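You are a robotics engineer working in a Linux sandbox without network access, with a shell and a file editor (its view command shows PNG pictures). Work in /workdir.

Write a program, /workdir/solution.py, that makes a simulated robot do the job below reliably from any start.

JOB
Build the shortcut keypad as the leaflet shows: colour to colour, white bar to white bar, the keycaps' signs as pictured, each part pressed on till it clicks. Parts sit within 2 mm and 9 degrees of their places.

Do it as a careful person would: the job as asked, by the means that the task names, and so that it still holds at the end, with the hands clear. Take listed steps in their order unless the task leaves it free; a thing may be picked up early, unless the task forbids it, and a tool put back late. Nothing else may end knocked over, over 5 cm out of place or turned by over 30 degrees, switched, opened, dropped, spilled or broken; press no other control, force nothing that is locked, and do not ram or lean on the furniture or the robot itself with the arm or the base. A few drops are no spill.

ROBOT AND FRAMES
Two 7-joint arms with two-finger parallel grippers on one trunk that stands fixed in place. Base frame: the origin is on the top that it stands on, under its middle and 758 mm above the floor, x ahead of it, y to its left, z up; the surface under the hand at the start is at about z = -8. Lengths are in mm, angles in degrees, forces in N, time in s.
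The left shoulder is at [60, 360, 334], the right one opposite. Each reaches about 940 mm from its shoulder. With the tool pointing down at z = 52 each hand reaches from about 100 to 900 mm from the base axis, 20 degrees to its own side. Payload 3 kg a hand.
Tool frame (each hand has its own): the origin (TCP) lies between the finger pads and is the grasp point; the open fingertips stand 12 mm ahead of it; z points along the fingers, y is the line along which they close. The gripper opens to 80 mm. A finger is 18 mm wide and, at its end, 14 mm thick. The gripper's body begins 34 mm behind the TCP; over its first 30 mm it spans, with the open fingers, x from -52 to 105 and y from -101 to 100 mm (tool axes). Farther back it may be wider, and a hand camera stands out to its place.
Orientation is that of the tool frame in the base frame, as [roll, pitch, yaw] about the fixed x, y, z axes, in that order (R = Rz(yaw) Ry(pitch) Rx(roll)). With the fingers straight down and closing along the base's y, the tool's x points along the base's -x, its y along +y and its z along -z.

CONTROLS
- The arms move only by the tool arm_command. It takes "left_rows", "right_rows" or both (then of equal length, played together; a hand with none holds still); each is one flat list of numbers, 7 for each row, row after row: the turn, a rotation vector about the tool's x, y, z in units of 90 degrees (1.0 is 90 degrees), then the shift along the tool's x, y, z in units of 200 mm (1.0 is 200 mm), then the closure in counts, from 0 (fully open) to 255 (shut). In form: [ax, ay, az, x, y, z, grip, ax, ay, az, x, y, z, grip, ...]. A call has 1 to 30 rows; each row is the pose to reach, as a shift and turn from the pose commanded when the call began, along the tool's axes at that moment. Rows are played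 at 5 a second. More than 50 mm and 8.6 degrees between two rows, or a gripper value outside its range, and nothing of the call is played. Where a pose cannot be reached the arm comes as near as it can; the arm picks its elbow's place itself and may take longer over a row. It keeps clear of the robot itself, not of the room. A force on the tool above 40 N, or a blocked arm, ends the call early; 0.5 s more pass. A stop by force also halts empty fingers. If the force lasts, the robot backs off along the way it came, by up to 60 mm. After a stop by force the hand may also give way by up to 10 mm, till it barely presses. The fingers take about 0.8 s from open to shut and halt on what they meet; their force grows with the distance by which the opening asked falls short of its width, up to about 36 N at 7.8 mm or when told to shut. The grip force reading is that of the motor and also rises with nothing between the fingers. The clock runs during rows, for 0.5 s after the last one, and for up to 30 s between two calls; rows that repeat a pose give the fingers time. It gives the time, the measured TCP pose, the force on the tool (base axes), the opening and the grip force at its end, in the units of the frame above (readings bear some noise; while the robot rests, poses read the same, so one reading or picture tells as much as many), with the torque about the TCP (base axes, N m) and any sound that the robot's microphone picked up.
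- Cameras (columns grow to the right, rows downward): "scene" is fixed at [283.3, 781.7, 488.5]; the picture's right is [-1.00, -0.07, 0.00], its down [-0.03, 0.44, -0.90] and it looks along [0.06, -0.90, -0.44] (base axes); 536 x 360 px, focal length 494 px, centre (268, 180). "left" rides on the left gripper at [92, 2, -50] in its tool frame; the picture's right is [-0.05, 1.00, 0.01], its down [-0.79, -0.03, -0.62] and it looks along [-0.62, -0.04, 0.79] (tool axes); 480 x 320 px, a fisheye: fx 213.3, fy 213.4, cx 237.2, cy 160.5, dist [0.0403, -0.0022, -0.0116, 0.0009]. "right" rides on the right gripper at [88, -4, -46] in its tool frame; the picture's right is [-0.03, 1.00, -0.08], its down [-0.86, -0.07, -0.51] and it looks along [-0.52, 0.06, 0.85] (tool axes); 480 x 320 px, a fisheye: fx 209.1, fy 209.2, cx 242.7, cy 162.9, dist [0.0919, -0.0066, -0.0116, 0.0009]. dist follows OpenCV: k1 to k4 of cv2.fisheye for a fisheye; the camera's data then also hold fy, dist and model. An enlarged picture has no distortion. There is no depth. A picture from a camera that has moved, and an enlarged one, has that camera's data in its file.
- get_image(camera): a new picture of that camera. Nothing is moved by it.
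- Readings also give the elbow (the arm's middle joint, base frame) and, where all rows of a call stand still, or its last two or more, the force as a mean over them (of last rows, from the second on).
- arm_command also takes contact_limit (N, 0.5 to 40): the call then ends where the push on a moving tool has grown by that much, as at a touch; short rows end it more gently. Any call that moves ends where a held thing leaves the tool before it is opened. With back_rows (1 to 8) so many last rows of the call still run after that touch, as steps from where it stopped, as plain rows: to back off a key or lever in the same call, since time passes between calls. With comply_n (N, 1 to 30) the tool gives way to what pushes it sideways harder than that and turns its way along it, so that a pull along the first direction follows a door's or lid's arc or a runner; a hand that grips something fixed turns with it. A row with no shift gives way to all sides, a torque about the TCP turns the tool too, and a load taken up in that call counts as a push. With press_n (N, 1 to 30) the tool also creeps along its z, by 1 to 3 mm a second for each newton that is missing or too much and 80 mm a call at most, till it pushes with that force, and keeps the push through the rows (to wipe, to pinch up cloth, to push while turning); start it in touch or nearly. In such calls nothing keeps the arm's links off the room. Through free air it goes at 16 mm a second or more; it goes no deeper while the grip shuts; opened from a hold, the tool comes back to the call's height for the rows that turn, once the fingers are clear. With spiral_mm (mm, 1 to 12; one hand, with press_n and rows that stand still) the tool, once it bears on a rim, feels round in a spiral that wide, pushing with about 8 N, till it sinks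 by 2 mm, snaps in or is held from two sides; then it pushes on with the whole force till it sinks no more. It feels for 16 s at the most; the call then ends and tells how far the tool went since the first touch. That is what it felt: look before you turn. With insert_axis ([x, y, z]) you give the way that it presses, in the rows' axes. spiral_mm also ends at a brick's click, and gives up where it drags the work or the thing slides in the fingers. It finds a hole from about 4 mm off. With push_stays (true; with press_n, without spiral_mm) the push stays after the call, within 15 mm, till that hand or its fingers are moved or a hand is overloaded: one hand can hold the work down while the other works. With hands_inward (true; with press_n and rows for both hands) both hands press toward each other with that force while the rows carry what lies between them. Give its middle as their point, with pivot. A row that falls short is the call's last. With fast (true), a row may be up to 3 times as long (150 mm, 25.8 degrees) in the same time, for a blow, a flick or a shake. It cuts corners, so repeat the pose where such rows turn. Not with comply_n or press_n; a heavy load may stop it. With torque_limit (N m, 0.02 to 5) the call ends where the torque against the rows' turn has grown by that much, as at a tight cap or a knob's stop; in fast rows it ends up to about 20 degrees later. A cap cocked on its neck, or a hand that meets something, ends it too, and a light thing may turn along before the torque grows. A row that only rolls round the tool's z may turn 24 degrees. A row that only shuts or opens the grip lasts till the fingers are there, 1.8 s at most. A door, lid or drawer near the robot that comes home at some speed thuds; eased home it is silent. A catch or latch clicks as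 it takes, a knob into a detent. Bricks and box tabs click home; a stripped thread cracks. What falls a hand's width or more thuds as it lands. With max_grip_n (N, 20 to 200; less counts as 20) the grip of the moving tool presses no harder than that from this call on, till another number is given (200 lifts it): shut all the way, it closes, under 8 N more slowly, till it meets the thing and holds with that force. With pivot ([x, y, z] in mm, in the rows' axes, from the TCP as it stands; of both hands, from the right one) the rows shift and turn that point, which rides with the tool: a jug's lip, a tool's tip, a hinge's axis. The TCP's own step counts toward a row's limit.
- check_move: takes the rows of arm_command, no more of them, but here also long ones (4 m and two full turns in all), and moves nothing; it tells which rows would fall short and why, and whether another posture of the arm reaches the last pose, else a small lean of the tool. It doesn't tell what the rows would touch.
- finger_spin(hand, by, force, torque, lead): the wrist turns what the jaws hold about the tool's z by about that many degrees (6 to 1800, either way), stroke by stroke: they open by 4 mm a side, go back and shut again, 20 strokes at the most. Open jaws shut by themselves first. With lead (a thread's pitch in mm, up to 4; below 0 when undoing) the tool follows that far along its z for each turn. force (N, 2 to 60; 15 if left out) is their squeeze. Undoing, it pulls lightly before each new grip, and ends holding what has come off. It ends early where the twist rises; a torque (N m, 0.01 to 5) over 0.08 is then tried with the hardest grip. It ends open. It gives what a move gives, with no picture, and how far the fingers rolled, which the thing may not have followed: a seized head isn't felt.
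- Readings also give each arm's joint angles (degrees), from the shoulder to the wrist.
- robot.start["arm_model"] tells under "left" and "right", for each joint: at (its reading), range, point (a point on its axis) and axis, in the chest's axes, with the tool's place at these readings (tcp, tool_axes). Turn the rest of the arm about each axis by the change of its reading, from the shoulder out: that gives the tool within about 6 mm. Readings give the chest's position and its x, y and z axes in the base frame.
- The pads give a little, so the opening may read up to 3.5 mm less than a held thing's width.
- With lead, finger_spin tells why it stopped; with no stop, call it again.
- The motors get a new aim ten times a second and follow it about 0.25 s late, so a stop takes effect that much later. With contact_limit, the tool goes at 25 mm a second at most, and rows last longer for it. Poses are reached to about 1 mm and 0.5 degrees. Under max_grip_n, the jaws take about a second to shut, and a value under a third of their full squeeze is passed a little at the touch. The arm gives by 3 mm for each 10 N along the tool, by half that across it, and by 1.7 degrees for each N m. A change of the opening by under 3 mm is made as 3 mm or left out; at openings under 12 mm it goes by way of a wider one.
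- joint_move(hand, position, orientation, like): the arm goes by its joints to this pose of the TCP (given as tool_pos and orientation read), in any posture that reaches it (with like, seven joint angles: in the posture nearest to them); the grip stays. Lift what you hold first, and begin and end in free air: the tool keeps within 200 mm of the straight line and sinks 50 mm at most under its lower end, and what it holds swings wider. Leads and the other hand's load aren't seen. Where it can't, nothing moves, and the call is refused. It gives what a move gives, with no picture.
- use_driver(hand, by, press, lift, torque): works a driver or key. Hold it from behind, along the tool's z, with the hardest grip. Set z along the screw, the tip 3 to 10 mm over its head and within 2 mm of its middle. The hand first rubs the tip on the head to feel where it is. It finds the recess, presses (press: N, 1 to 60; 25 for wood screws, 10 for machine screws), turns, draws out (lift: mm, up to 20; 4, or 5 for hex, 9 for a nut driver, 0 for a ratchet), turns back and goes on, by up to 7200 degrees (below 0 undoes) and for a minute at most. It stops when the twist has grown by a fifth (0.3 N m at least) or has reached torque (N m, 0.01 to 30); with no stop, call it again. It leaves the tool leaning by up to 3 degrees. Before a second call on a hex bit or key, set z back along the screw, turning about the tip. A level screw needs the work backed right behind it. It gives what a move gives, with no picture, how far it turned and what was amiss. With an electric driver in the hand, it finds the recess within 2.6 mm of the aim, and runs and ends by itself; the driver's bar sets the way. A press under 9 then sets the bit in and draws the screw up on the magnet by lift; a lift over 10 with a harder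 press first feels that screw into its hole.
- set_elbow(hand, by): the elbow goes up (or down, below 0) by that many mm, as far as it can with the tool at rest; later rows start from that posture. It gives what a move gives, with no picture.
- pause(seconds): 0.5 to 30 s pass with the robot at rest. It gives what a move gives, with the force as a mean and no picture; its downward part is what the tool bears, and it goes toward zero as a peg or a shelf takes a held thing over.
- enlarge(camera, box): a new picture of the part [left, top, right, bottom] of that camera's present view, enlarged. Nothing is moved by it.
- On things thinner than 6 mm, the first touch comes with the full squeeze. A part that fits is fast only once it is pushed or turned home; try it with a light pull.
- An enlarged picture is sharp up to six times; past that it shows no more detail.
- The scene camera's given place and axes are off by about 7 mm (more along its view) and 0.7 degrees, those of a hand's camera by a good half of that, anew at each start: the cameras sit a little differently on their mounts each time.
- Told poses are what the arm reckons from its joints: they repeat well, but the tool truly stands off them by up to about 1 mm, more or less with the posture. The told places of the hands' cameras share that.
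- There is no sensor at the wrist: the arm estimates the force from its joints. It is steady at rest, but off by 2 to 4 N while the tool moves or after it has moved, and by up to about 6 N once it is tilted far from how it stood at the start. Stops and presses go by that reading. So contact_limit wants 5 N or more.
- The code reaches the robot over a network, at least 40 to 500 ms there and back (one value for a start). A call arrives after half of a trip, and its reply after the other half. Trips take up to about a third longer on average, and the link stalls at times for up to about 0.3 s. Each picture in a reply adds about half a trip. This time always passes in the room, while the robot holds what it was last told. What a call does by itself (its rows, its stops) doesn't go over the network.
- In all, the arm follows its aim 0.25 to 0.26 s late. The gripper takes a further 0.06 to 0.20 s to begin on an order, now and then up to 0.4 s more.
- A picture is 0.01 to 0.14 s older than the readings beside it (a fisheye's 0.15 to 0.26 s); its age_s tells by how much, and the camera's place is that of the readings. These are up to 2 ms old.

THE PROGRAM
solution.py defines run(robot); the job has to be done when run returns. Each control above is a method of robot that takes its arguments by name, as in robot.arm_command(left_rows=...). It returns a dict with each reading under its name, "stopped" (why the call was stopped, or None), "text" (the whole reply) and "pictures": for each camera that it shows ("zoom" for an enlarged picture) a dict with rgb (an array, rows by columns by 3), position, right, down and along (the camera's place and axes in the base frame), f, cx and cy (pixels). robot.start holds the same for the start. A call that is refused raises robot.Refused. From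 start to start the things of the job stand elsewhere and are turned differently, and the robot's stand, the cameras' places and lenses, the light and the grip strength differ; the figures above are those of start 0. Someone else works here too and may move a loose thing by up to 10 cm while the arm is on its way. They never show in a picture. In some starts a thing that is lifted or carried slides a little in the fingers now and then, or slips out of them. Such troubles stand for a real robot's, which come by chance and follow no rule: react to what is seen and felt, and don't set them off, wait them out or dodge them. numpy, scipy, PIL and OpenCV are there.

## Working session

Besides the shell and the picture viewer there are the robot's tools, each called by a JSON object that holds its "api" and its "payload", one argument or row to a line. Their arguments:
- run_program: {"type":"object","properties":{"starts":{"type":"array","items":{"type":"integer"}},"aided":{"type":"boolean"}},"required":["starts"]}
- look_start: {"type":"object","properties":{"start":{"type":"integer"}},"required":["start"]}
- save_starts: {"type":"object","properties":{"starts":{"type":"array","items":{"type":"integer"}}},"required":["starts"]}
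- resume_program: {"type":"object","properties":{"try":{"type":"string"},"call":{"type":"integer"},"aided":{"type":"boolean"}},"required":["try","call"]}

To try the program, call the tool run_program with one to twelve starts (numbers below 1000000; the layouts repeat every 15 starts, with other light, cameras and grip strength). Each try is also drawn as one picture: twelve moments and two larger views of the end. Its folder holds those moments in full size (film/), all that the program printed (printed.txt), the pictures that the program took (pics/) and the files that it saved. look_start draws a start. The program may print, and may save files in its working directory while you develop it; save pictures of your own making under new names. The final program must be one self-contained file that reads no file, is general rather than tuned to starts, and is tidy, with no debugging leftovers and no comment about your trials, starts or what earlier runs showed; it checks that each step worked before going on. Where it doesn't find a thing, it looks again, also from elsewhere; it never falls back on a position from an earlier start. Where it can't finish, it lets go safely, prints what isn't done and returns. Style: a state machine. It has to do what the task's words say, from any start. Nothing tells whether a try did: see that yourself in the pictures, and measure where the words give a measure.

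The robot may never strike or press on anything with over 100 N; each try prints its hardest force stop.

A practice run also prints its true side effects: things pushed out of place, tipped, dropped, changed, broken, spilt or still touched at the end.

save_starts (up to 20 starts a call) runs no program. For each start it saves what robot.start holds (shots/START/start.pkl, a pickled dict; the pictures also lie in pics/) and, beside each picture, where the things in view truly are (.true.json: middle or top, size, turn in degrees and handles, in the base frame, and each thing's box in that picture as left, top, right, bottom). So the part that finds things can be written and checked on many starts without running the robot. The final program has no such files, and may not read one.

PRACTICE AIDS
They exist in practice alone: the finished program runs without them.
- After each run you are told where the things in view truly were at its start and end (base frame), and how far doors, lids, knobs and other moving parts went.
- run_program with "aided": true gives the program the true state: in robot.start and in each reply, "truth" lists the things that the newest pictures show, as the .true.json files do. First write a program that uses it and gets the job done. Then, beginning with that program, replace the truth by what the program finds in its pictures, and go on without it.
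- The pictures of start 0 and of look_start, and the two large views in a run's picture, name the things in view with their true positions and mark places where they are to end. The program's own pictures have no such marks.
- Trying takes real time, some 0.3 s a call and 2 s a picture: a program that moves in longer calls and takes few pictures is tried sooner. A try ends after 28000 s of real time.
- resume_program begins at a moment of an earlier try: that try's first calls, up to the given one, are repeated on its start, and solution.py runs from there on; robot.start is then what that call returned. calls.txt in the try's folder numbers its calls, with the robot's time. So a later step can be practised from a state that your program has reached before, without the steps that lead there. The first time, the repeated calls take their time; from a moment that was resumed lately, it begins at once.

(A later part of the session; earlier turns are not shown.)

{"api": "run_program", "payload": {
  "starts": [195,196,197,199,200,202,203,205],
  "aided": true
}}

```text
start 195: the program ran to its end; ended at 2437 s after 1265 calls; force stops 0; side effects: none; picture: runs/072_start195/film.png
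truly, at the start (base frame, mm): keypad case middle [241.0, 143.0, 8.0], turned -107.0 degrees; red key switch middle [150.0, -74.0, 23.0], turned -109.0 degrees; red keycap middle [281.0, -14.0, 21.0], turned -119.0 degrees; green key switch middle [193.0, -131.0, 23.0], turned 162.0 degrees; green keycap middle [155.0, -26.0, 21.0], turned -110.0 degrees; yellow key switch middle [260.0, -55.0, 23.0], turned 73.0 degrees; yellow keycap middle [202.0, -90.0, 21.0], turned -6.0 degrees; blue key switch middle [132.0, -131.0, 23.0], turned 36.0 degrees; blue keycap middle [236.0, -111.0, 21.0], turned -83.0 degrees; orange key switch middle [168.0, 9.0, 23.0], turned 7.0 degrees; orange keycap middle [206.0, -48.0, 21.0], turned -53.0 degrees; purple key switch middle [223.0, -13.0, 23.0], turned 19.0 degrees; purple keycap middle [251.0, -152.0, 21.0], turned -170.0 degrees; volume knob middle [132.0, -166.0, 23.0], turned 83.0 degrees; volume knob middle [176.0, -199.0, 23.0], turned -13.0 degrees; display middle [242.0, -206.0, 22.0], turned 84.0 degrees
truly, at the end (base frame, mm): keypad case middle [242.0, 142.0, 8.0], turned -107.0 degrees; red keycap middle [261.0, 192.0, 24.0], turned -107.0 degrees; green keycap middle [252.0, 162.0, 24.0], turned -107.0 degrees; yellow keycap middle [243.0, 132.0, 24.0], turned 73.0 degrees; blue keycap middle [221.0, 204.0, 24.0], turned -107.0 degrees; orange keycap middle [212.0, 174.0, 24.0], turned -16.0 degrees; purple keycap middle [203.0, 144.0, 24.0], turned -107.0 degrees; volume knob middle [255.0, 84.0, 22.0], turned 124.0 degrees; volume knob middle [200.0, 101.0, 22.0], turned 0.0 degrees; display middle [290.0, 150.0, 13.0], turned -107.0 degrees; keypad leaflet middle [568.0, -15.0, 118.0], turned -109.0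 degrees; keypad parts board middle [195.0, -103.0, 6.0], turned -103.0 degrees; laptop lid middle [394.0, 395.0, 7.0], turned to -0.0 degrees (shut 0.0, open 110.0); laptop middle [394.0, 395.0, -2.0], turned -100.0 degrees
truly, parts that move: laptop lid turns from 0 (shut) to 110 (open) degrees: -0 at the start, -0 to -0 on the way, -0 at the end
[106] Setback in carry: dropped display
[158] Setback in carry: dropped yellow switch
[222] Setback in carry: dropped green switch
[389] Setback in carry: dropped red switch
[576] Setback in carry: dropped orange switch
[729] Setback in carry: dropped blue switch
[878] Setback in carry: dropped red keycap
[895] Setback in grip: the way down to the red keycap is blocked
[1067] Setback in carry: dropped blue keycap
[1155] Setback in carry: dropped knob
[1265] The keypad is built.
['calibrate', 'survey', 'DROP display', 'survey', 'push:display', 'DROP yellow switch', 'survey', 'push:yellow switch', 'DROP green switch', 'survey', 'set_down:green switch', 'set_down:green switch', 'set_down:green switch', 'push:green switch', 'DROP red switch', 'survey', 'set_down:red switch', 'set_down:red switch', 'push:red switch', 'push:purple switch', 'DROP orange switch', 'survey', 'set_down:orange switch', 'push:orange switch', 'calibrate', 'DROP blue switch', 'survey', 'push:blue switch', 'DROP red keycap', 'survey', 'set_down:red keycap', 'set_down:red keycap', 'DROP blue keycap', 'survey', 'survey', 'push:blue keycap', 'DROP knob', 'survey', 'set_down:knob'] pics 264 real 4931

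start 196: the program ran to its end; ended at 2312 s after 1271 calls; force stops 0; side effects: none; picture: runs/072_start196/film.png
truly, at the start (base frame, mm): keypad case middle [321.0, -156.0, 6.0], turned 20.0 degrees; red key switch middle [341.0, -360.0, 21.0], turned 16.0 degrees; red keycap middle [396.0, -362.0, 19.0], turned -97.0 degrees; green key switch middle [354.0, -411.0, 21.0], turned -8.0 degrees; green keycap middle [343.0, -321.0, 19.0], turned 154.0 degrees; yellow key switch middle [385.0, -315.0, 21.0], turned 143.0 degrees; yellow keycap middle [332.0, -452.0, 19.0], turned 9.0 degrees; blue key switch middle [415.0, -388.0, 21.0], turned 40.0 degrees; blue keycap middle [432.0, -417.0, 19.0], turned 1.0 degrees; orange key switch middle [382.0, -431.0, 21.0], turned 39.0 degrees; orange keycap middle [289.0, -376.0, 19.0], turned -13.0 degrees; purple key switch middle [285.0, -345.0, 21.0], turned 8.0 degrees; purple keycap middle [319.0, -399.0, 19.0], turned -16.0 degrees; volume knob middle [316.0, -510.0, 21.0], turned 77.0 degrees; volume knob middle [394.0, -488.0, 21.0], turned 37.0 degrees; display middle [432.0, -472.0, 21.0], turned 107.0 degrees
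truly, at the end (base frame, mm): keypad case middle [319.0, -157.0, 6.0], turned 19.0 degrees; red key switch middle [269.0, -170.0, 13.0], turned 19.0 degrees; red keycap middle [269.0, -170.0, 22.0], turned 20.0 degrees; green key switch middle [361.0, -392.0, 21.0], turned -46.0 degrees; green keycap middle [342.0, -314.0, 19.0], turned 157.0 degrees; yellow key switch middle [327.0, -150.0, 13.0], turned 19.0 degrees; yellow keycap middle [327.0, -150.0, 22.0], turned -160.0 degrees; blue key switch middle [283.0, -208.0, 13.0], turned 20.0 degrees; blue keycap middle [283.0, -208.0, 22.0], turned 19.0 degrees; orange key switch middle [312.0, -198.0, 13.0], turned 19.0 degrees; orange keycap middle [312.0, -198.0, 22.0], turned 109.0 degrees; purple keycap middle [340.0, -188.0, 22.0], turned 19.0 degrees; volume knob middle [358.0, -112.0, 20.0], turned 132.0 degrees; volume knob middle [376.0, -165.0, 20.0], turned 87.0 degrees; display middle [356.0, -493.0, 23.0], turned 135.0 degrees; keypad leaflet middle [598.0, -207.0, 116.0], turned -73.0 degrees
[100] Setback in carry: dropped display
[155] Setback in set_down: something lies under the display
[205] GAVE UP display
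[255] Setback in grip: the way down to the green switch is blocked
[272] Setback in set_down: something lies under the green switch
[276] Setback in set_down: something lies under the green switch
[300] Setback in carry: dropped green switch
[324] Setback in set_down: something lies under the green switch
[330] Setback in set_down: something lies under the green switch
[334] Setback in set_down: something lies under the green switch
[373] Setback in set_down: no way leads there
[411] Setback in set_down: no way leads there
[447] Setback in set_down: no way leads there
[460] GAVE UP green switch
[470] Setback in approach: the red switch is not where it was
[585] Setback in carry: dropped purple switch
[669] Setback in carry: dropped orange switch
[827] Setback in grip: the way down to the yellow keycap is blocked
[954] Setback in carry: dropped orange keycap
[1005] Setback in grip: the way down to the orange keycap is blocked
[1063] Setback in carry: dropped blue keycap
[1153] Setback in carry: dropped knob
[1271] The keypad is built.
['calibrate', 'survey', 'DROP display', 'survey', 'set_down:display', 'set_down:display', 'set_down:display', 'set_down:display', 'set_down:display', 'push:yellow switch', 'set_down:green switch', 'set_down:green switch', 'set_down:green switch', 'DROP green switch', 'survey', 'set_down:green switch', 'set_down:green switch', 'set_down:green switch', 'set_down:green switch', 'set_down:green switch', 'set_down:green switch', 'set_down:green switch', 'survey', 'push:red switch', 'calibrate', 'DROP purple switch', 'survey', 'push:purple switch', 'DROP orange switch', 'survey', 'set_down:orange switch', 'set_down:orange switch', 'set_down:blue switch', 'DROP orange keycap', 'survey', 'set_down:orange keycap', 'DROP blue keycap', 'survey', 'set_down:blue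 keycap', 'DROP knob', 'survey', 'set_down:knob'] pics 225 real 4413

start 197: the program ran to its end; ended at 2145 s after 1002 calls; force stops 0; side effects: none; picture: runs/072_start197/film.png
truly, at the start (base frame, mm): keypad case middle [318.0, 139.0, 8.0], turned 113.0 degrees; red key switch middle [266.0, -127.0, 23.0], turned 80.0 degrees; red keycap middle [347.0, -78.0, 21.0], turned -24.0 degrees; green key switch middle [348.0, -38.0, 23.0], turned 23.0 degrees; green keycap middle [240.0, -27.0, 21.0], turned 101.0 degrees; yellow key switch middle [285.0, 1.0, 23.0], turned 1.0 degrees; yellow keycap middle [288.0, -159.0, 21.0], turned -82.0 degrees; blue key switch middle [241.0, 18.0, 23.0], turned 83.0 degrees; blue keycap middle [250.0, -71.0, 21.0], turned 130.0 degrees; orange key switch middle [348.0, 5.0, 23.0], turned -41.0 degrees; orange keycap middle [230.0, -124.0, 21.0], turned -90.0 degrees; purple key switch middle [285.0, -50.0, 23.0], turned -157.0 degrees; purple keycap middle [297.0, -94.0, 21.0], turned 147.0 degrees; volume knob middle [325.0, -134.0, 23.0], turned -12.0 degrees; volume knob middle [231.0, -160.0, 23.0], turned -87.0 degrees; display middle [333.0, -177.0, 22.0], turned 86.0 degrees
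truly, at the end (base frame, mm): keypad case middle [316.0, 150.0, 8.0], turned 115.0 degrees; red keycap middle [335.0, 102.0, 24.0], turned -65.0 degrees; green key switch middle [322.0, 129.0, 14.0], turned 116.0 degrees; green keycap middle [322.0, 129.0, 24.0], turned 116.0 degrees; yellow keycap middle [309.0, 156.0, 24.0], turned -65.0 degrees; blue keycap middle [370.0, 119.0, 24.0], turned -65.0 degrees; orange key switch middle [357.0, 146.0, 14.0], turned 115.0 degrees; orange keycap middle [357.0, 146.0, 24.0], turned -65.0 degrees; purple keycap middle [344.0, 173.0, 24.0], turned -155.0 degrees; volume knob middle [318.0, 206.0, 22.0], turned 13.0 degrees; volume knob middle [269.0, 183.0, 22.0], turned -61.0 degrees; display middle [366.0, 52.0, 0.0], turned 128.0 degrees; keypad leaflet middle [588.0, 61.0, 118.0], turned -90.0 degrees; keypad parts board middle [286.0, -89.0, 7.0], turned -94.0 degrees; laptop lid middle [354.0, 450.0, 8.0], turned to -0.0 degrees (shut 0.0, open 110.0); laptop middle [354.0, 450.0, -1.0], turned -90.0 degrees
truly, parts that move: laptop lid turns from 0 (shut) to 110 (open) degrees: -0 at the start, -0 to -0 on the way, -0 at the end
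[96] Setback in carry: dropped display
[109] Setback in approach: the display is not where it was
[133] Setback in grip: the fingers missed the display
[160] GAVE UP display
[244] Setback in carry: dropped red switch
[265] Setback in approach: the red switch is not where it was
[280] Setback in approach: the red switch is not where it was
[380] Setback in carry: dropped purple switch
[612] Setback in carry: dropped red keycap
[695] Setback in carry: dropped orange keycap
[745] Setback in carry: dropped blue keycap
[1002] The keypad is built.
['calibrate', 'survey', 'DROP display', 'survey', 'survey', 'survey', 'find_case', 'push:green switch', 'DROP red switch', 'survey', 'survey', 'survey', 'set_down:red switch', 'push:red switch', 'DROP purple switch', 'survey', 'set_down:purple switch', 'push:purple switch', 'push:orange switch', 'push:blue switch', 'DROP red keycap', 'survey', 'DROP orange keycap', 'survey', 'push:orange keycap', 'DROP blue keycap', 'survey', 'calibrate', 'set_down:blue keycap', 'set_down:blue keycap'] pics 237 real 5069

start 199: the program ran to its end; ended at 1074 s after 842 calls; force stops 0; side effects: none; picture: runs/072_start199/film.png
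truly, at the start (base frame, mm): keypad case middle [246.0, 77.0, 16.0], turned -30.0 degrees; red key switch middle [337.0, -120.0, 30.0], turned 121.0 degrees; red keycap middle [229.0, -126.0, 28.0], turned -67.0 degrees; green key switch middle [242.0, -164.0, 30.0], turned -176.0 degrees; green keycap middle [241.0, -203.0, 28.0], turned -124.0 degrees; yellow key switch middle [279.0, -119.0, 30.0], turned -158.0 degrees; yellow keycap middle [322.0, -154.0, 28.0], turned 65.0 degrees; blue key switch middle [322.0, -210.0, 30.0], turned -85.0 degrees; blue keycap middle [269.0, -72.0, 28.0], turned 61.0 degrees; orange key switch middle [336.0, -86.0, 30.0], turned 22.0 degrees; orange keycap middle [273.0, -157.0, 28.0], turned -115.0 degrees; purple key switch middle [274.0, -213.0, 30.0], turned 179.0 degrees; purple keycap middle [226.0, -74.0, 28.0], turned -91.0 degrees; volume knob middle [217.0, -259.0, 31.0], turned 32.0 degrees; volume knob middle [301.0, -244.0, 31.0], turned 48.0 degrees; display middle [346.0, -249.0, 30.0], turned 92.0 degrees
truly, at the end (base frame, mm): keypad case middle [244.0, 78.0, 16.0], turned -30.0 degrees; red key switch middle [200.0, 107.0, 22.0], turned -30.0 degrees; red keycap middle [200.0, 107.0, 31.0], turned -120.0 degrees; green keycap middle [227.0, 92.0, 31.0], turned -30.0 degrees; yellow key switch middle [254.0, 76.0, 22.0], turned -30.0 degrees; yellow keycap middle [254.0, 76.0, 31.0], turned -30.0 degrees; blue key switch middle [180.0, 72.0, 22.0], turned -30.0 degrees; blue keycap middle [180.0, 72.0, 31.0], turned -30.0 degrees; orange key switch middle [207.0, 57.0, 22.0], turned -30.0 degrees; orange keycap middle [207.0, 57.0, 31.0], turned -30.0 degrees; purple key switch middle [234.0,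 41.0, 22.0], turned -29.0 degrees; purple keycap middle [234.0, 41.0, 31.0], turned -30.0 degrees; volume knob middle [274.0, 29.0, 30.0], turned 62.0 degrees; volume knob middle [302.0, 77.0, 30.0], turned 18.0 degrees; display middle [247.0, 126.0, 21.0], turned -30.0 degrees; keypad leaflet middle [524.0, -68.0, 135.0], turned -96.0 degrees
[311] Setback in approach: the orange switch is not where it was
[521] Setback in carry: dropped purple keycap
[540] Setback in grip: the way down to the purple keycap is blocked
[642] Setback in carry: dropped orange keycap
[697] Setback in carry: dropped blue keycap
[842] The keypad is built.
['calibrate', 'survey', 'push:display', 'push:yellow switch', 'push:green switch', 'push:red switch', 'push:purple switch', 'survey', 'push:orange switch', 'set_down:blue switch', 'push:blue switch', 'DROP purple keycap', 'survey', 'set_down:purple keycap', 'set_down:purple keycap', 'DROP orange keycap', 'survey', 'DROP blue keycap', 'survey', 'set_down:blue keycap'] pics 196 real 1640

start 200: the program ran to its end; ended at 2600 s after 1219 calls; force stops 0; side effects: none; picture: runs/072_start200/film.png
truly, at the start (base frame, mm): keypad case middle [258.0, 177.0, 14.0], turned -107.0 degrees; red key switch middle [238.0, -47.0, 29.0], turned 45.0 degrees; red keycap middle [341.0, -19.0, 27.0], turned 15.0 degrees; green key switch middle [244.0, -79.0, 29.0], turned 34.0 degrees; green keycap middle [310.0, -42.0, 27.0], turned -118.0 degrees; yellow key switch middle [311.0, 5.0, 29.0], turned 115.0 degrees; yellow keycap middle [350.0, -102.0, 27.0], turned -172.0 degrees; blue key switch middle [271.0, 63.0, 29.0], turned 57.0 degrees; blue keycap middle [297.0, -94.0, 27.0], turned -96.0 degrees; orange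 key switch middle [321.0, 42.0, 29.0], turned -139.0 degrees; orange keycap middle [347.0, -69.0, 27.0], turned 94.0 degrees; purple key switch middle [247.0, 0.0, 29.0], turned 152.0 degrees; purple keycap middle [370.0, 26.0, 27.0], turned 126.0 degrees; volume knob middle [227.0, -144.0, 29.0], turned 171.0 degrees; volume knob middle [286.0, -136.0, 29.0], turned -16.0 degrees; display middle [318.0, -156.0, 29.0], turned 76.0 degrees
truly, at the end (base frame, mm): keypad case middle [259.0, 176.0, 14.0], turned -107.0 degrees; red key switch middle [278.0, 226.0, 20.0], turned -107.0 degrees; red keycap middle [278.0, 226.0, 30.0], turned -17.0 degrees; green key switch middle [269.0, 196.0, 20.0], turned -107.0 degrees; green keycap middle [269.0, 196.0, 30.0], turned -107.0 degrees; yellow key switch middle [260.0, 166.0, 20.0], turned -107.0 degrees; yellow keycap middle [260.0, 166.0, 30.0], turned -107.0 degrees; blue key switch middle [239.0, 238.0, 20.0], turned -107.0 degrees; blue keycap middle [239.0, 238.0, 30.0], turned -107.0 degrees; orange key switch middle [230.0, 208.0, 20.0], turned -107.0 degrees; orange keycap middle [230.0, 208.0, 30.0], turned 73.0 degrees; purple key switch middle [221.0, 178.0, 20.0], turned -107.0 degrees; purple keycap middle [221.0, 178.0, 30.0], turned -17.0 degrees; volume knob middle [218.0, 134.0, 28.0], turned -69.0 degrees; volume knob middle [272.0, 118.0, 28.0], turned 89.0 degrees; display middle [308.0, 184.0, 19.0], turned -107.0 degrees
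[103] Setback in carry: dropped display
[117] Setback in approach: the display is not where it was
[137] Setback in approach: the display is not where it was
[207] Setback in carry: dropped yellow switch
[304] Setback in carry: dropped green switch
[456] Setback in carry: dropped orange switch
[654] Setback in carry: dropped yellow keycap
[763] Setback in carry: dropped green keycap
[782] Setback in grip: the fingers missed the green keycap
[875] Setback in carry: dropped red keycap
[950] Setback in carry: dropped purple keycap
[1129] Setback in carry: dropped knob
[1219] The keypad is built.
['calibrate', 'survey', 'DROP display', 'survey', 'survey', 'survey', 'push:display', 'DROP yellow switch', 'survey', 'set_down:yellow switch', 'push:yellow switch', 'DROP green switch', 'survey', 'push:green switch', 'push:red switch', 'push:purple switch', 'DROP orange switch', 'survey', 'set_down:orange switch', 'set_down:orange switch', 'set_down:orange switch', 'push:orange switch', 'push:blue switch', 'DROP yellow keycap', 'survey', 'set_down:yellow keycap', 'set_down:yellow keycap', 'DROP green keycap', 'survey', 'survey', 'set_down:green keycap', 'DROP red keycap', 'survey', 'push:red keycap', 'DROP purple keycap', 'survey', 'push:knob', 'DROP knob', 'survey', 'set_down:knob'] pics 279 real 5387

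start 202: the program ran to its end; ended at 2437 s after 1444 calls; force stops 0; side effects: none; picture: runs/072_start202/film.png
truly, at the start (base frame, mm): keypad case middle [237.0, 97.0, 14.0], turned -164.0 degrees; red key switch middle [325.0, -141.0, 29.0], turned 19.0 degrees; red keycap middle [306.0, -51.0, 27.0], turned -160.0 degrees; green key switch middle [187.0, -86.0, 29.0], turned 179.0 degrees; green keycap middle [267.0, -27.0, 27.0], turned 56.0 degrees; yellow key switch middle [271.0, -149.0, 29.0], turned 28.0 degrees; yellow keycap middle [238.0, -58.0, 27.0], turned 161.0 degrees; blue key switch middle [219.0, -169.0, 29.0], turned 103.0 degrees; blue keycap middle [198.0, -127.0, 27.0], turned 10.0 degrees; orange key switch middle [295.0, -106.0, 29.0], turned 35.0 degrees; orange keycap middle [175.0, -25.0, 27.0], turned 11.0 degrees; purple key switch middle [230.0, -23.0, 29.0], turned 45.0 degrees; purple keycap middle [255.0, -118.0, 27.0], turned -92.0 degrees; volume knob middle [215.0, -208.0, 29.0], turned -33.0 degrees; volume knob middle [262.0, -191.0, 29.0], turned -165.0 degrees; display middle [307.0, -188.0, 28.0], turned 104.0 degrees
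truly, at the end (base frame, mm): keypad case middle [229.0, 115.0, 14.0], turned -169.0 degrees; red key switch middle [281.0, 121.0, 20.0], turned -169.0 degrees; red keycap middle [281.0, 121.0, 30.0], turned 11.0 degrees; green keycap middle [239.0, 107.0, 27.0], turned -162.0 degrees; yellow key switch middle [221.0, 109.0, 20.0], turned -169.0 degrees; yellow keycap middle [221.0, 109.0, 30.0], turned -170.0 degrees; blue keycap middle [273.0, 160.0, 30.0], turned 11.0 degrees; orange key switch middle [243.0, 154.0, 20.0], turned -169.0 degrees; orange keycap middle [243.0, 154.0, 30.0], turned 101.0 degrees; purple keycap middle [213.0, 149.0, 30.0], turned 11.0 degrees; volume knob middle [185.0, 77.0, 28.0], turned -23.0 degrees; volume knob middle [175.0, 132.0, 28.0], turned 96.0 degrees; display middle [258.0, 76.0, 19.0], turned -169.0 degrees; keypad leaflet middle [515.0, 50.0, 137.0], turned -83.0 degrees; keypad parts board middle [249.0, -113.0, 13.0], turned -78.0 degrees
[96] Setback in carry: dropped display
[136] Setback in grip: the way down to the yellow switch is blocked
[155] Setback in carry: dropped yellow switch
[187] Setback in set_down: something lies under the yellow switch
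[295] Setback in carry: dropped red switch
[435] Setback in carry: dropped orange switch
[556] Setback in grip: the way down to the blue switch is blocked
[625] Setback in carry: dropped yellow keycap
[754] Setback in carry: dropped green keycap
[777] Setback in grip: the way down to the green keycap is blocked
[789] Setback in grip: the way down to the green keycap is blocked
[801] Setback in grip: the way down to the green keycap is blocked
[817] Setback in grip: the way down to the green keycap is blocked
[828] Setback in grip: the way down to the green keycap is blocked
[841] Setback in grip: the way down to the green keycap is blocked
[852] Setback in grip: the way down to the green keycap is blocked
[852] GAVE UP green keycap
[869] Setback in carry: dropped red keycap
[949] Setback in carry: dropped purple keycap
[1048] Setback in carry: dropped orange keycap
[1144] Setback in carry: dropped blue keycap
[1168] Setback in grip: the fingers missed the blue keycap
[1327] Setback in approach: the knob is not where it was
[1354] Setback in carry: dropped knob
[1444] The keypad is built.
['calibrate', 'survey', 'DROP display', 'survey', 'push:display', 'DROP yellow switch', 'survey', 'set_down:yellow switch', 'set_down:yellow switch', 'push:yellow switch', 'push:green switch', 'DROP red switch', 'survey', 'set_down:red switch', 'push:purple switch', 'DROP orange switch', 'survey', 'set_down:orange switch', 'set_down:orange switch', 'push:orange switch', 'set_down:blue switch', 'push:blue switch', 'DROP yellow keycap', 'survey', 'find_case', 'set_down:yellow keycap', 'set_down:yellow keycap', 'DROP green keycap', 'survey', 'DROP red keycap', 'survey', 'set_down:red keycap', 'DROP purple keycap', 'survey', 'calibrate', 'DROP orange keycap', 'survey', 'set_down:orange keycap',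 'push:orange keycap', 'DROP blue keycap', 'survey', 'survey', 'set_down:blue keycap', 'set_down:blue keycap', 'set_down:blue keycap', 'survey', 'DROP knob', 'survey', 'set_down:knob'] pics 302 real 4760

start 203: the program ran to its end; ended at 2049 s after 1143 calls; force stops 0; side effects: none; picture: runs/072_start203/film.png
truly, at the start (base frame, mm): keypad case middle [333.0, 96.0, 8.0], turned 19.0 degrees; red key switch middle [216.0, -218.0, 23.0], turned -14.0 degrees; red keycap middle [315.0, -116.0, 21.0], turned -61.0 degrees; green key switch middle [247.0, -200.0, 23.0], turned 131.0 degrees; green keycap middle [220.0, -168.0, 21.0], turned 148.0 degrees; yellow key switch middle [278.0, -130.0, 23.0], turned -50.0 degrees; yellow keycap middle [255.0, -245.0, 21.0], turned 22.0 degrees; blue key switch middle [245.0, -49.0, 23.0], turned 166.0 degrees; blue keycap middle [318.0, -155.0, 21.0], turned -47.0 degrees; orange key switch middle [265.0, -97.0, 23.0], turned -34.0 degrees; orange keycap middle [237.0, -80.0, 21.0], turned 86.0 degrees; purple key switch middle [311.0, -76.0, 23.0], turned 21.0 degrees; purple keycap middle [224.0, -133.0, 21.0], turned -41.0 degrees; volume knob middle [356.0, -82.0, 23.0], turned -59.0 degrees; volume knob middle [329.0, -196.0, 23.0], turned -121.0 degrees; display middle [305.0, -244.0, 23.0], turned 76.0 degrees
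truly, at the end (base frame, mm): 
[97] Setback in carry: dropped display
[208] Setback in carry: dropped green switch
[396] Setback in carry: dropped blue switch
[408] Setback in approach: the blue switch is not where it was
[570] Setback in carry: dropped green keycap
[681] Setback in carry: dropped red keycap
[756] Setback in carry: dropped purple keycap
[763] Setback in choose: there is no safe way to take the purple keycap
[771] Setback in choose: there is no safe way to take the purple keycap
[777] Setback in choose: there is no safe way to take the purple keycap
[800] Setback in choose: there is no safe way to take the purple keycap
[817] GAVE UP purple keycap
[834] Setback in carry: dropped orange keycap
[852] Setback in grip: the way down to the orange keycap is blocked
[862] Setback in grip: the way down to the orange keycap is blocked
[873] Setback in grip: the way down to the orange keycap is blocked
[884] Setback in grip: the way down to the orange keycap is blocked
[895] Setback in grip: the way down to the orange keycap is blocked
[896] Setback in choose: there is no safe way to take the orange keycap
[913] GAVE UP orange keycap
[960] Setback in carry: dropped knob
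[1066] Setback in carry: dropped knob
[1143] The keypad is built.
['calibrate', 'survey', 'DROP display', 'survey', 'push:display', 'push:yellow switch', 'DROP green switch', 'survey', 'push:green switch', 'push:red switch', 'push:purple switch', 'push:orange switch', 'DROP blue switch', 'survey', 'survey', 'set_down:blue switch', 'set_down:blue switch', 'push:blue switch', 'DROP green keycap', 'survey', 'set_down:green keycap', 'set_down:green keycap', 'DROP red keycap', 'survey', 'survey', 'push:red keycap', 'DROP purple keycap', 'survey', 'survey', 'survey', 'survey', 'DROP orange keycap', 'survey', 'DROP knob', 'survey', 'set_down:knob', 'set_down:knob', 'DROP knob', 'survey', 'set_down:knob'] pics 276 real 4286

start 205: the program ran to its end; ended at 2856 s after 1413 calls; force stops 0; side effects: none; picture: runs/072_start205/film.png
truly, at the start (base frame, mm): keypad case middle [248.0, 107.0, 10.0], turned -1.0 degrees; red key switch middle [340.0, -54.0, 24.0], turned 53.0 degrees; red keycap middle [206.0, -82.0, 23.0], turned -54.0 degrees; green key switch middle [271.0, -91.0, 24.0], turned 126.0 degrees; green keycap middle [234.0, 5.0, 23.0], turned -122.0 degrees; yellow key switch middle [326.0, -148.0, 24.0], turned -100.0 degrees; yellow keycap middle [283.0, -57.0, 23.0], turned 98.0 degrees; blue key switch middle [203.0, -120.0, 24.0], turned -163.0 degrees; blue keycap middle [241.0, -149.0, 23.0], turned -41.0 degrees; orange key switch middle [347.0, -23.0, 24.0], turned -109.0 degrees; orange keycap middle [230.0, -51.0, 23.0], turned 88.0 degrees; purple key switch middle [296.0, 5.0, 24.0], turned -132.0 degrees; purple keycap middle [324.0, -90.0, 23.0], turned 172.0 degrees; volume knob middle [181.0, -172.0, 25.0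], turned -25.0 degrees; volume knob middle [236.0, -184.0, 25.0], turned -33.0 degrees; display middle [307.0, -189.0, 24.0], turned 79.0 degrees
truly, at the end (base frame, mm): keypad case middle [250.0, 107.0, 10.0], turned -1.0 degrees; red keycap middle [198.0, 112.0, 26.0], turned -1.0 degrees; green keycap middle [229.0, 111.0, 26.0], turned -1.0 degrees; yellow keycap middle [260.0, 111.0, 26.0], turned -1.0 degrees; blue keycap middle [198.0, 72.0, 26.0], turned -1.0 degrees; orange keycap middle [228.0, 71.0, 26.0], turned 179.0 degrees; purple keycap middle [259.0, 71.0, 27.0], turned -177.0 degrees; volume knob middle [301.0, 135.0, 24.0], turned -146.0 degrees; volume knob middle [414.0, 90.0, 4.0], turned -179.0 degrees; display middle [230.0, 150.0, 15.0], turned 0.0 degrees; keypad leaflet middle [541.0, 24.0, 117.0], turned -87.0 degrees; keypad parts board middle [270.0, -95.0, 8.0], turned -101.0 degrees; laptop lid middle [290.0, 419.0, 10.0], turned to -0.0 degrees (shut 0.0, open 110.0); laptop middle [290.0, 419.0, 0.0], turned -83.0 degrees; eraser middle [503.0, 392.0, 0.0], turned -85.0 degrees
truly, parts that move: laptop lid turns from 0 (shut) to 110 (open) degrees: -0 at the start, -0 to -0 on the way, -0 at the end
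[101] Setback in carry: dropped display
[120] Setback in approach: the display is not where it was
[250] Setback in carry: dropped red switch
[405] Setback in carry: dropped orange switch
[556] Setback in carry: dropped blue switch
[648] Setback in carry: dropped yellow keycap
[752] Setback in carry: dropped green keycap
[812] Setback in carry: dropped red keycap
[875] Setback in approach: the purple keycap is not where it was
[897] Setback in carry: dropped purple keycap
[1157] GAVE UP purple keycap
[1174] Setback in carry: dropped orange keycap
[1299] Setback in carry: dropped knob
[1311] Setback in approach: the knob is not where it was
[1336] Setback in approach: the knob is not where it was
[1358] Setback in approach: the knob is not where it was
[1387] Setback in approach: the knob is not where it was
[1409] Setback in grip: the fingers missed the knob
[1409] GAVE UP knob
[1413] The keypad is built.
['calibrate', 'survey', 'DROP display', 'survey', 'survey', 'push:display', 'push:yellow switch', 'DROP red switch', 'survey', 'set_down:red switch', 'set_down:red switch', 'push:red switch', 'push:purple switch', 'DROP orange switch', 'survey', 'calibrate', 'set_down:orange switch', 'set_down:orange switch', 'push:orange switch', 'DROP blue switch', 'survey', 'set_down:blue switch', 'push:blue switch', 'DROP yellow keycap', 'survey', 'set_down:yellow keycap', 'set_down:yellow keycap', 'DROP green keycap', 'survey', 'DROP red keycap', 'survey', 'survey', 'push:red keycap', 'survey', 'DROP purple keycap', 'survey', 'survey', 'survey', 'survey', 'survey', 'survey', 'survey', 'survey', 'survey', 'survey', 'survey', 'DROP orange keycap', 'survey', 'push:orange keycap', 'DROP knob', 'survey', 'survey', 'survey', 'survey', 'survey'] pics 451 real 5592
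```

```bash
cd /workdir; ./lg.sh 072_start205 895 935 170 | grep -v " PART " | grep -v TRUTH | head -60; cat src/e_spot.py
```

```text
 #895 14r [259.0, 70.5, 46.9] Fz 0.1 gap 22.4 
 #896 2r [259.0, 70.5, 46.9] Fz 0.1 gap 28.4 
 #897 3r [259.0, 70.5, 47.0] Fz 0.1 gap 28.4 
 DROPPED purple keycap 0.3
!! Setback in carry: dropped purple keycap
== recover call 897 t=1851 real=4181 right purple keycap
 #898 2r [258.5, 70.2, 58.4] Fz -0.5 gap 28.4 
== survey call 898 t=1852 real=4182 right purple keycap
 #901 11r [289.9, -29.6, 307.5] Fz -0.4 gap 80.1 [ 55 -7 -3 128 7 86 14] E[ 90 -326 657]
 find_loose v211 purple keycap q=0.79 [259.25 74.07 13.41][0. 0. 2.9] d [ 0.85 9.32 -3.85][0. 0. 2.9] hue 0.00 tilt 0 under -0.3
 #906 12r [310.4, 200.2, 307.1] Fz 0.4 gap 80.1 [ 62 12 -3 109 33 61 78] E[ 133 -233 626]
 find_loose v213 purple keycap q=0.82 [259.31 67.02 13.41][0. 0. 2.8] d [-4.83 -5.83 -3.85][0. 0. 2.8] hue 0.00 tilt 0 under -0.3
 #911 8r [192.8, 87.8, 306.8] Fz 0.1 gap 80.1 [ 63 -5 1 129 27 72 52] E[ 83 -312 656]
 find_loose v215 purple keycap q=0.78 [262.02 70.47 13.41][0. 0. 2.4] d [ 4.86 2.51 -3.85][0. 0. 2.4] hue 0.00 tilt 0 under -0.3
== survey call 913 t=1864 real=4197 right purple keycap
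 #916 9r [369.0, 99.5, 306.0] Fz -0.4 gap 80.1 [55 19 -2 94 9 93 16] E[ 167 -214 606]
 find_loose v217 purple keycap q=0.64 [257.1 70.56 14.55][ 0. 0. -0.6] d [-5.09 4.27 -2.71][ 0. 0. -0.6] hue 0.00 tilt 0 under 0.8
 find_loose v218 purple keycap q=0.40 [475.96 16.06 4.35][-60.9 62.4 24.1] d [ 3.78 -6.23 -12.91][-60.9 62.4 24.1] hue 0.00 tilt 86 under -20.1
 #922 12r [289.9, 70.4, 307.1] Fz -1.0 gap 80.1 [ 55 -7 -2 133 33 60 70] E[ 86 -328 658]
 find_loose v220 purple keycap q=0.66 [260. 68.6 14.74][-8.5 -1.5 -0.5] d [ 5.39 -3.27 -2.52][-8.5 -1.5 -0.5] hue 0.00 tilt 9 under -0.3
 find_loose v221 purple keycap q=0.37 [492.16 20.76 4.25][ 83.6 -34.2 6.7] d [ 19.56 -1.11 -13.01][ 83.6 -34.2 6.7] hue 0.05 tilt 90 under -20.1
 #928 8r [304.0, -41.5, 308.0] Fz -0.5 gap 80.1 [ 56 -12 -12 134 17 79 39] E[ 81 -358 660]
 find_loose v223 purple keycap q=0.76 [259.29 73.72 13.41][0. 0. 2.8] d [ 0.92 9. -3.85][0. 0. 2.8] hue 0.00 tilt 0 under -0.3
== survey call 930 t=1896 real=4245 right purple keycap
 #933 8r [268.6, 99.3, 306.6] Fz -0.7 gap 80.1 [ 63 9 -2 108 12 88 22] E[ 123 -243 632]
 find_loose v225 purple keycap q=0.65 [259.36 71.15 17.25][0. 0. 0.6] d [ 1.58 5.62 -0. ][0. 0. 0.6] hue 0.00 tilt 0 under 3.6
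 find_loose v226 purple keycap q=0.00 [473.78 23.53 17.25][0. 0. 0.] d [ 0. -0. -0.][0. 0. 0.] hue 0.75 tilt 0 under 3.6
 find_loose v227 purple keycap q=0.00 [ 465.78 -104.47 17.25][0. 0. 0.] d [ 0. -0. -0.][0. 0. 0.] hue 0.37 tilt 0 under 3.6
 find_loose v228 orange keycap q=0.87 [230.03 -50.07 17.25][ 0. 0. -2.3] d [ 2.25 -7.6 -0. ][ 0. 0. -2.3] hue 0.01 tilt 0 under 3.6
 find_loose v225 orange keycap q=0.00 [225.78 69.53 17.25][0. 0. 0.] d [ 0. -0. -0.][0. 0. 0.] hue 0.53 tilt 0 under 3.6
 find_loose v229 orange keycap q=0.25 [ 240.76 -170.07 17.25][ 0. 0. -10.4] d [ 0.99 -1.61 -0. ][ 0. 0. -10.4] hue 0.00 tilt 0 under 3.6
 find_loose v229 orange keycap q=0.11 [ 254.24 -133.64 17.25][ 0. 0. -40.5] d [ 6.47 -5.17 -0. ][ 0. 0. -40.5] hue 0.03 tilt 0 under 3.6
 find_loose v229 blue keycap q=0.97 [ 242.1 -148.88 17.25][ 0. 0. -40.3] d [-1.68 -2.41 -0. ][ 0. 0. -40.3] hue 0.00 tilt 0 under 3.6
 find_loose v225 blue keycap q=0.06 [195.36 69.47 17.25][ 0. 0. -0.8] d [-0.41 -0.06 -0. ][ 0. 0. -0.8] hue 0.41 tilt 0 under 3.6
 find_loose v227 blue keycap q=0.00 [463.78 -72.47 17.25][0. 0. 0.] d [ 0. -0. -0.][0. 0. 0.] hue 0.28 tilt 0 under 3.6
 find_loose v226 blue keycap q=0.09 [487.23 50.79 17.25][ 0. 0. -14.2] d [ 5.45 -2.74 -0. ][ 0. 0. -14.2] hue 0.53 tilt 0 under 3.6
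 find_loose v230 knob q=0.77 [ 182.1 -171.62 17.26][ 0. 0. -0.] d [0.33 2.85 0. ][ 0. 0. -0.] hue 0.00 tilt 0 under 3.6
 find_loose v229 knob q=0.74 [ 236.94 -182.93 17.26][ 0. 0. -0.] d [-0.83 3.54 0. ][ 0. 0. -0.] hue 0.00 tilt 0 under 3.6
 find_loose v229 knob q=0.15 [ 241.87 -142.43 17.26][0. 0. 0.] d [ 0.09 -7.97 0. ][0. 0. 0.] hue 0.06 tilt 0 under 3.6
 find_loose v229 knob q=0.19 [ 239.19 -163.95 17.26][0. 0. 0.] d [-2.59 -5.49 0. ][0. 0. 0.] hue 0.05 tilt 0 under 3.6
 find_loose v231 knob q=0.00 [499.78 -18.47 17.26][0. 0. 0.] d [0. 0. 0.][0. 0. 0.] hue 0.22 tilt 0 under 3.6
 find_loose v225 knob q=0.00 [189.78 59.53 17.26][0. 0. 0.] d [0. 0. 0.][0. 0. 0.] hue 0.00 tilt 0 under 3.6
 find_loose v225 knob q=0.00 [247.78 59.53 17.26][0. 0. 0.] d [0. 0. 0.][0. 0. 0.] hue 0.00 tilt 0 under 3.6
 find_loose v225 knob q=0.07 [234.89 39.82 17.26][0. 0. 0.] d [ 5.12 -1.72 0. ][0. 0. 0.] hue 0.15 tilt 0 under 3.6
 find_loose v230 knob q=0.77 [ 182.1 -171.62 17.26][ 0. 0. -0.] d [0.33 2.85 0. ][ 0. 0. -0.] hue 0.00 tilt 0 under 3.6
 find_loose v229 knob q=0.74 [ 236.94 -182.93 17.26][ 0. 0. -0.] d [-0.83 3.54 0. ][ 0. 0. -0.] hue 0.00 tilt 0 under 3.6
 find_loose v229 knob q=0.15 [ 241.87 -142.43 17.26][0. 0. 0.] d [ 0.09 -7.97 0. ][0. 0. 0.] hue 0.06 tilt 0 under 3.6
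 find_loose v229 knob q=0.19 [ 239.19 -163.95 17.26][0. 0. 0.] d [-2.59 -5.49 0. ][0. 0. 0.] hue 0.05 tilt 0 under 3.6
 find_loose v231 knob q=0.00 [499.78 -18.47 17.26][0. 0. 0.] d [0. 0. 0.][0. 0. 0.] hue 0.22 tilt 0 under 3.6
 find_loose v225 knob q=0.00 [189.78 59.53 17.26][0. 0. 0.] d [0. 0. 0.][0. 0. 0.] hue 0.00 tilt 0 under 3.6
 find_loose v225 knob q=0.00 [247.78 59.53 17.26][0. 0. 0.] d [0. 0. 0.][0. 0. 0.] hue 0.00 tilt 0 under 3.6
 find_loose v225 knob q=0.07 [234.89 39.82 17.26][0. 0. 0.] d [ 5.12 -1.72 0. ][0. 0. 0.] hue 0.15 tilt 0 under 3.6


# ---------------------------------------------------------------- spotting things from far

def blurred(image, sigma):
    return cv2.GaussianBlur(image, (0, 0), sigma)


class TopView:
    """A view redrawn as seen from straight above, true to size at the height z."""

    GRAIN = 2.0

    def __init__(self, view, z):
        middle = view.on_level(view.size / 2, z)[:2]
        corners = view.on_level(view.size * oblong(1, 1, 0, 0.5, 0.5)[:, :2], z)[:, :2].clip(middle - 350, middle + 350)
        x, y = np.meshgrid(*(np.arange(low, high, self.GRAIN) for low, high in zip(corners.min(0), corners.max(0))))
        self.places = np.dstack([x, y, np.full_like(x, z)])
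        pixels = view.project(self.places).astype(np.float32)
        smooth = blurred(view.log, 0.4 * self.GRAIN * view.f / (view.camera[2, 3] - z))
        self.log = cv2.remap(smooth, pixels, None, cv2.INTER_LINEAR, borderMode=cv2.BORDER_REPLICATE)
        self.chroma = self.log @ CHROMA - np.median(view.log @ CHROMA, axis=(0, 1)).clip(-0.12, 0.08)
        self.valid = view.shows(pixels)

    def moved(self, image, offset):
        """At each place, what the image holds this far (mm) from it."""
        warp = np.c_[np.eye(2), -np.rint(offset[:2] / self.GRAIN)]
        return cv2.warpAffine(image, warp, image.shape[1::-1], flags=cv2.INTER_NEAREST, borderMode=cv2.BORDER_REPLICATE)

    def peaks(self, score, least):
        score = (score * self.valid).astype(np.float32)
        return list(zip(*np.nonzero((score >= cv2.dilate(score, np.ones((15, 15)))) & (score > least))))

    def ring(self, radius):
        """At each place, how much of an edge runs round it at this radius."""
        edges = edge_maps(self.log, [None])[0]
        return np.mean([self.moved(edge, offset) for edge, offset in zip(edges, disc(radius, 0, sides=16))], 0)

    def cases(self):
        """(score, pose) wherever the six colours lie as on the case."""
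        wanted = np.array([unit(chroma_of(colour)) for colour in SOCKETS])
        wanted = ((wanted - wanted.mean(0)) / norm(wanted - wanted.mean(0))).astype(np.float32)
        chroma, yaws, scores = blurred(self.chroma, 6 / self.GRAIN), range(0, 360, 5), []
        for yaw in yaws:
            seen = np.array([self.moved(chroma, apply(upright((0, 0, 0), yaw), (*xy, 0))) for xy in SOCKETS.values()])
            seen -= seen.mean(0)
            scores.append(np.einsum("kijc,kc->ij", seen, wanted) / np.sqrt(np.einsum("kijc,kijc->ij", seen, seen) + 0.02))
        best, which = np.max(scores, 0), np.argmax(scores, 0)
        return [(best[at], upright(self.places[at], yaws[which[at]])) for at in self.peaks(best, 0.55)]

    def parts(self, part):
        """(score, pose) wherever a patch of the part's colour and size stands out."""
        chroma = blurred(self.chroma, 3 / self.GRAIN)
        log = blurred(self.log - 0.85 * self.log.mean(2, keepdims=True), 2.5 / self.GRAIN)
        likeness = grey = np.exp(-(norm(chroma - (-0.03, -0.06), axis=2) / 0.3) ** 2)
        if part.colour:
            paint = chroma_of(part.colour)
            likeness = np.exp(-(chroma @ (unit(paint)[::-1] * (1, -1)) / 0.17) ** 2)
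            likeness *= np.clip(chroma @ paint / (0.8 * paint @ paint), 0, 1) ** 2
        if part.kind == "switch":  # a tipped one may show little but its dark base
            brightness = blurred(self.log.mean(2), 3 / self.GRAIN)
            likeness = np.maximum(likeness, grey * np.clip(blurred(brightness, 10 / self.GRAIN) - brightness, 0, 0.3))
        steps = [norm(self.moved(log, offset) - log, axis=2) for offset in disc(part.extent[0] / 2 + 6, 0, sides=12)]
        apart = np.sort(steps, axis=0)[:8].mean(0)
        apart /= apart + 0.25
        if part.round:  # a fallen one may have the desk's colour, but has no other edges near it
            hub, rim, beyond = (self.ring(radius) for radius in (4, part.extent[0] / 2, part.extent[0]))
            apart = np.maximum((apart + rim - hub) / 2, rim - 1.5 * beyond)
        score = likeness * apart
        return [(score[at], frame(self.places[at])) for at in self.peaks(score, 0.08)]


def densest(spots, near):
    """The middle of the strongest cluster of (score, pose); those far from the point near count less."""
    places = np.array([near] + [pose[:3, 3] for _, pose in spots])
    weights = np.array([0.01] + [score for score, _ in spots]) / (1 + (norm(places - near, axis=1) / 350) ** 4)
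    middle = places[((norm(places[:, None] - places, axis=2) < 110) @ weights ** 2).argmax()]
    for _ in range(2):
        middle = np.average(places, 0, weights * (norm(places - middle, axis=1) < 125))
    return middle


def stereo_points(views):
    """Points on the edges of whatever stands about, by matching views from different places."""
    greys, masks = [], []
    for view in views:
        grey = blurred(view.log.mean(2), 0.8)
        greys.append(grey - blurred(grey, 3))
        mask = np.ones(grey.shape, np.uint8)
        corners = view.pixels(apply(inv(view.mount.true), finger_shape(view.gap).corners))
        for finger in np.split(corners.clip(-5000, 5000).astype(np.int32), 2):
            cv2.fillConvexPoly(mask, cv2.convexHull(finger), 0)
        masks.append(cv2.erode(mask, np.ones((15, 15))))
    clouds = []
    for view, grey, mask in zip(views, greys, masks):
        texture, eye = blurred(grey ** 2, 2.5), view.camera[2, 3]
        heights = eye - 1 / np.linspace(1 / (eye + 50), 1 / (0.35 * eye), 200)
        square, costs = view.size / 2 + oblong(100, 100, 0)[:, :2], []
        for z in heights:
            misfits = []
            for other, other_grey, other_mask in zip(views, greys, masks):
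                if other is not view:
                    warp = cv2.getPerspectiveTransform(np.float32(other.project(view.on_level(square, z))), np.float32(square))
                    seen = cv2.warpPerspective(np.where(other_mask, other_grey, 3), warp, grey.shape[::-1], borderValue=3)
                    misfits.append(np.minimum(blurred((seen - grey) ** 2, 2.5) / (texture + 1e-6), 1))
            costs.append(np.uint8(255 * (np.sum(misfits, 0) - np.max(misfits, 0)) / (len(misfits) - 1)))
        rows, columns = np.nonzero((mask > 0) & (texture > 0.007 ** 2))
        costs = np.array([cost[rows, columns] for cost in costs]).T
        best = costs.argmin(1)
        rival = np.where(abs(np.arange(len(heights)) - best[:, None]) > 4, costs, 255).min(1)
        sure = (costs.min(1) < 64) & (costs.min(1) < 0.4 * rival)
        clouds.append(view.on_level(np.c_[columns, rows][sure], heights[best[sure], None]))
    points = np.vstack(clouds)
    witnesses = sum(cKDTree(cloud).query(points)[0] < 4 for cloud in clouds if len(cloud))
    return np.unique(np.rint(points[witnesses >= 2] / 3), axis=0) * 3
```

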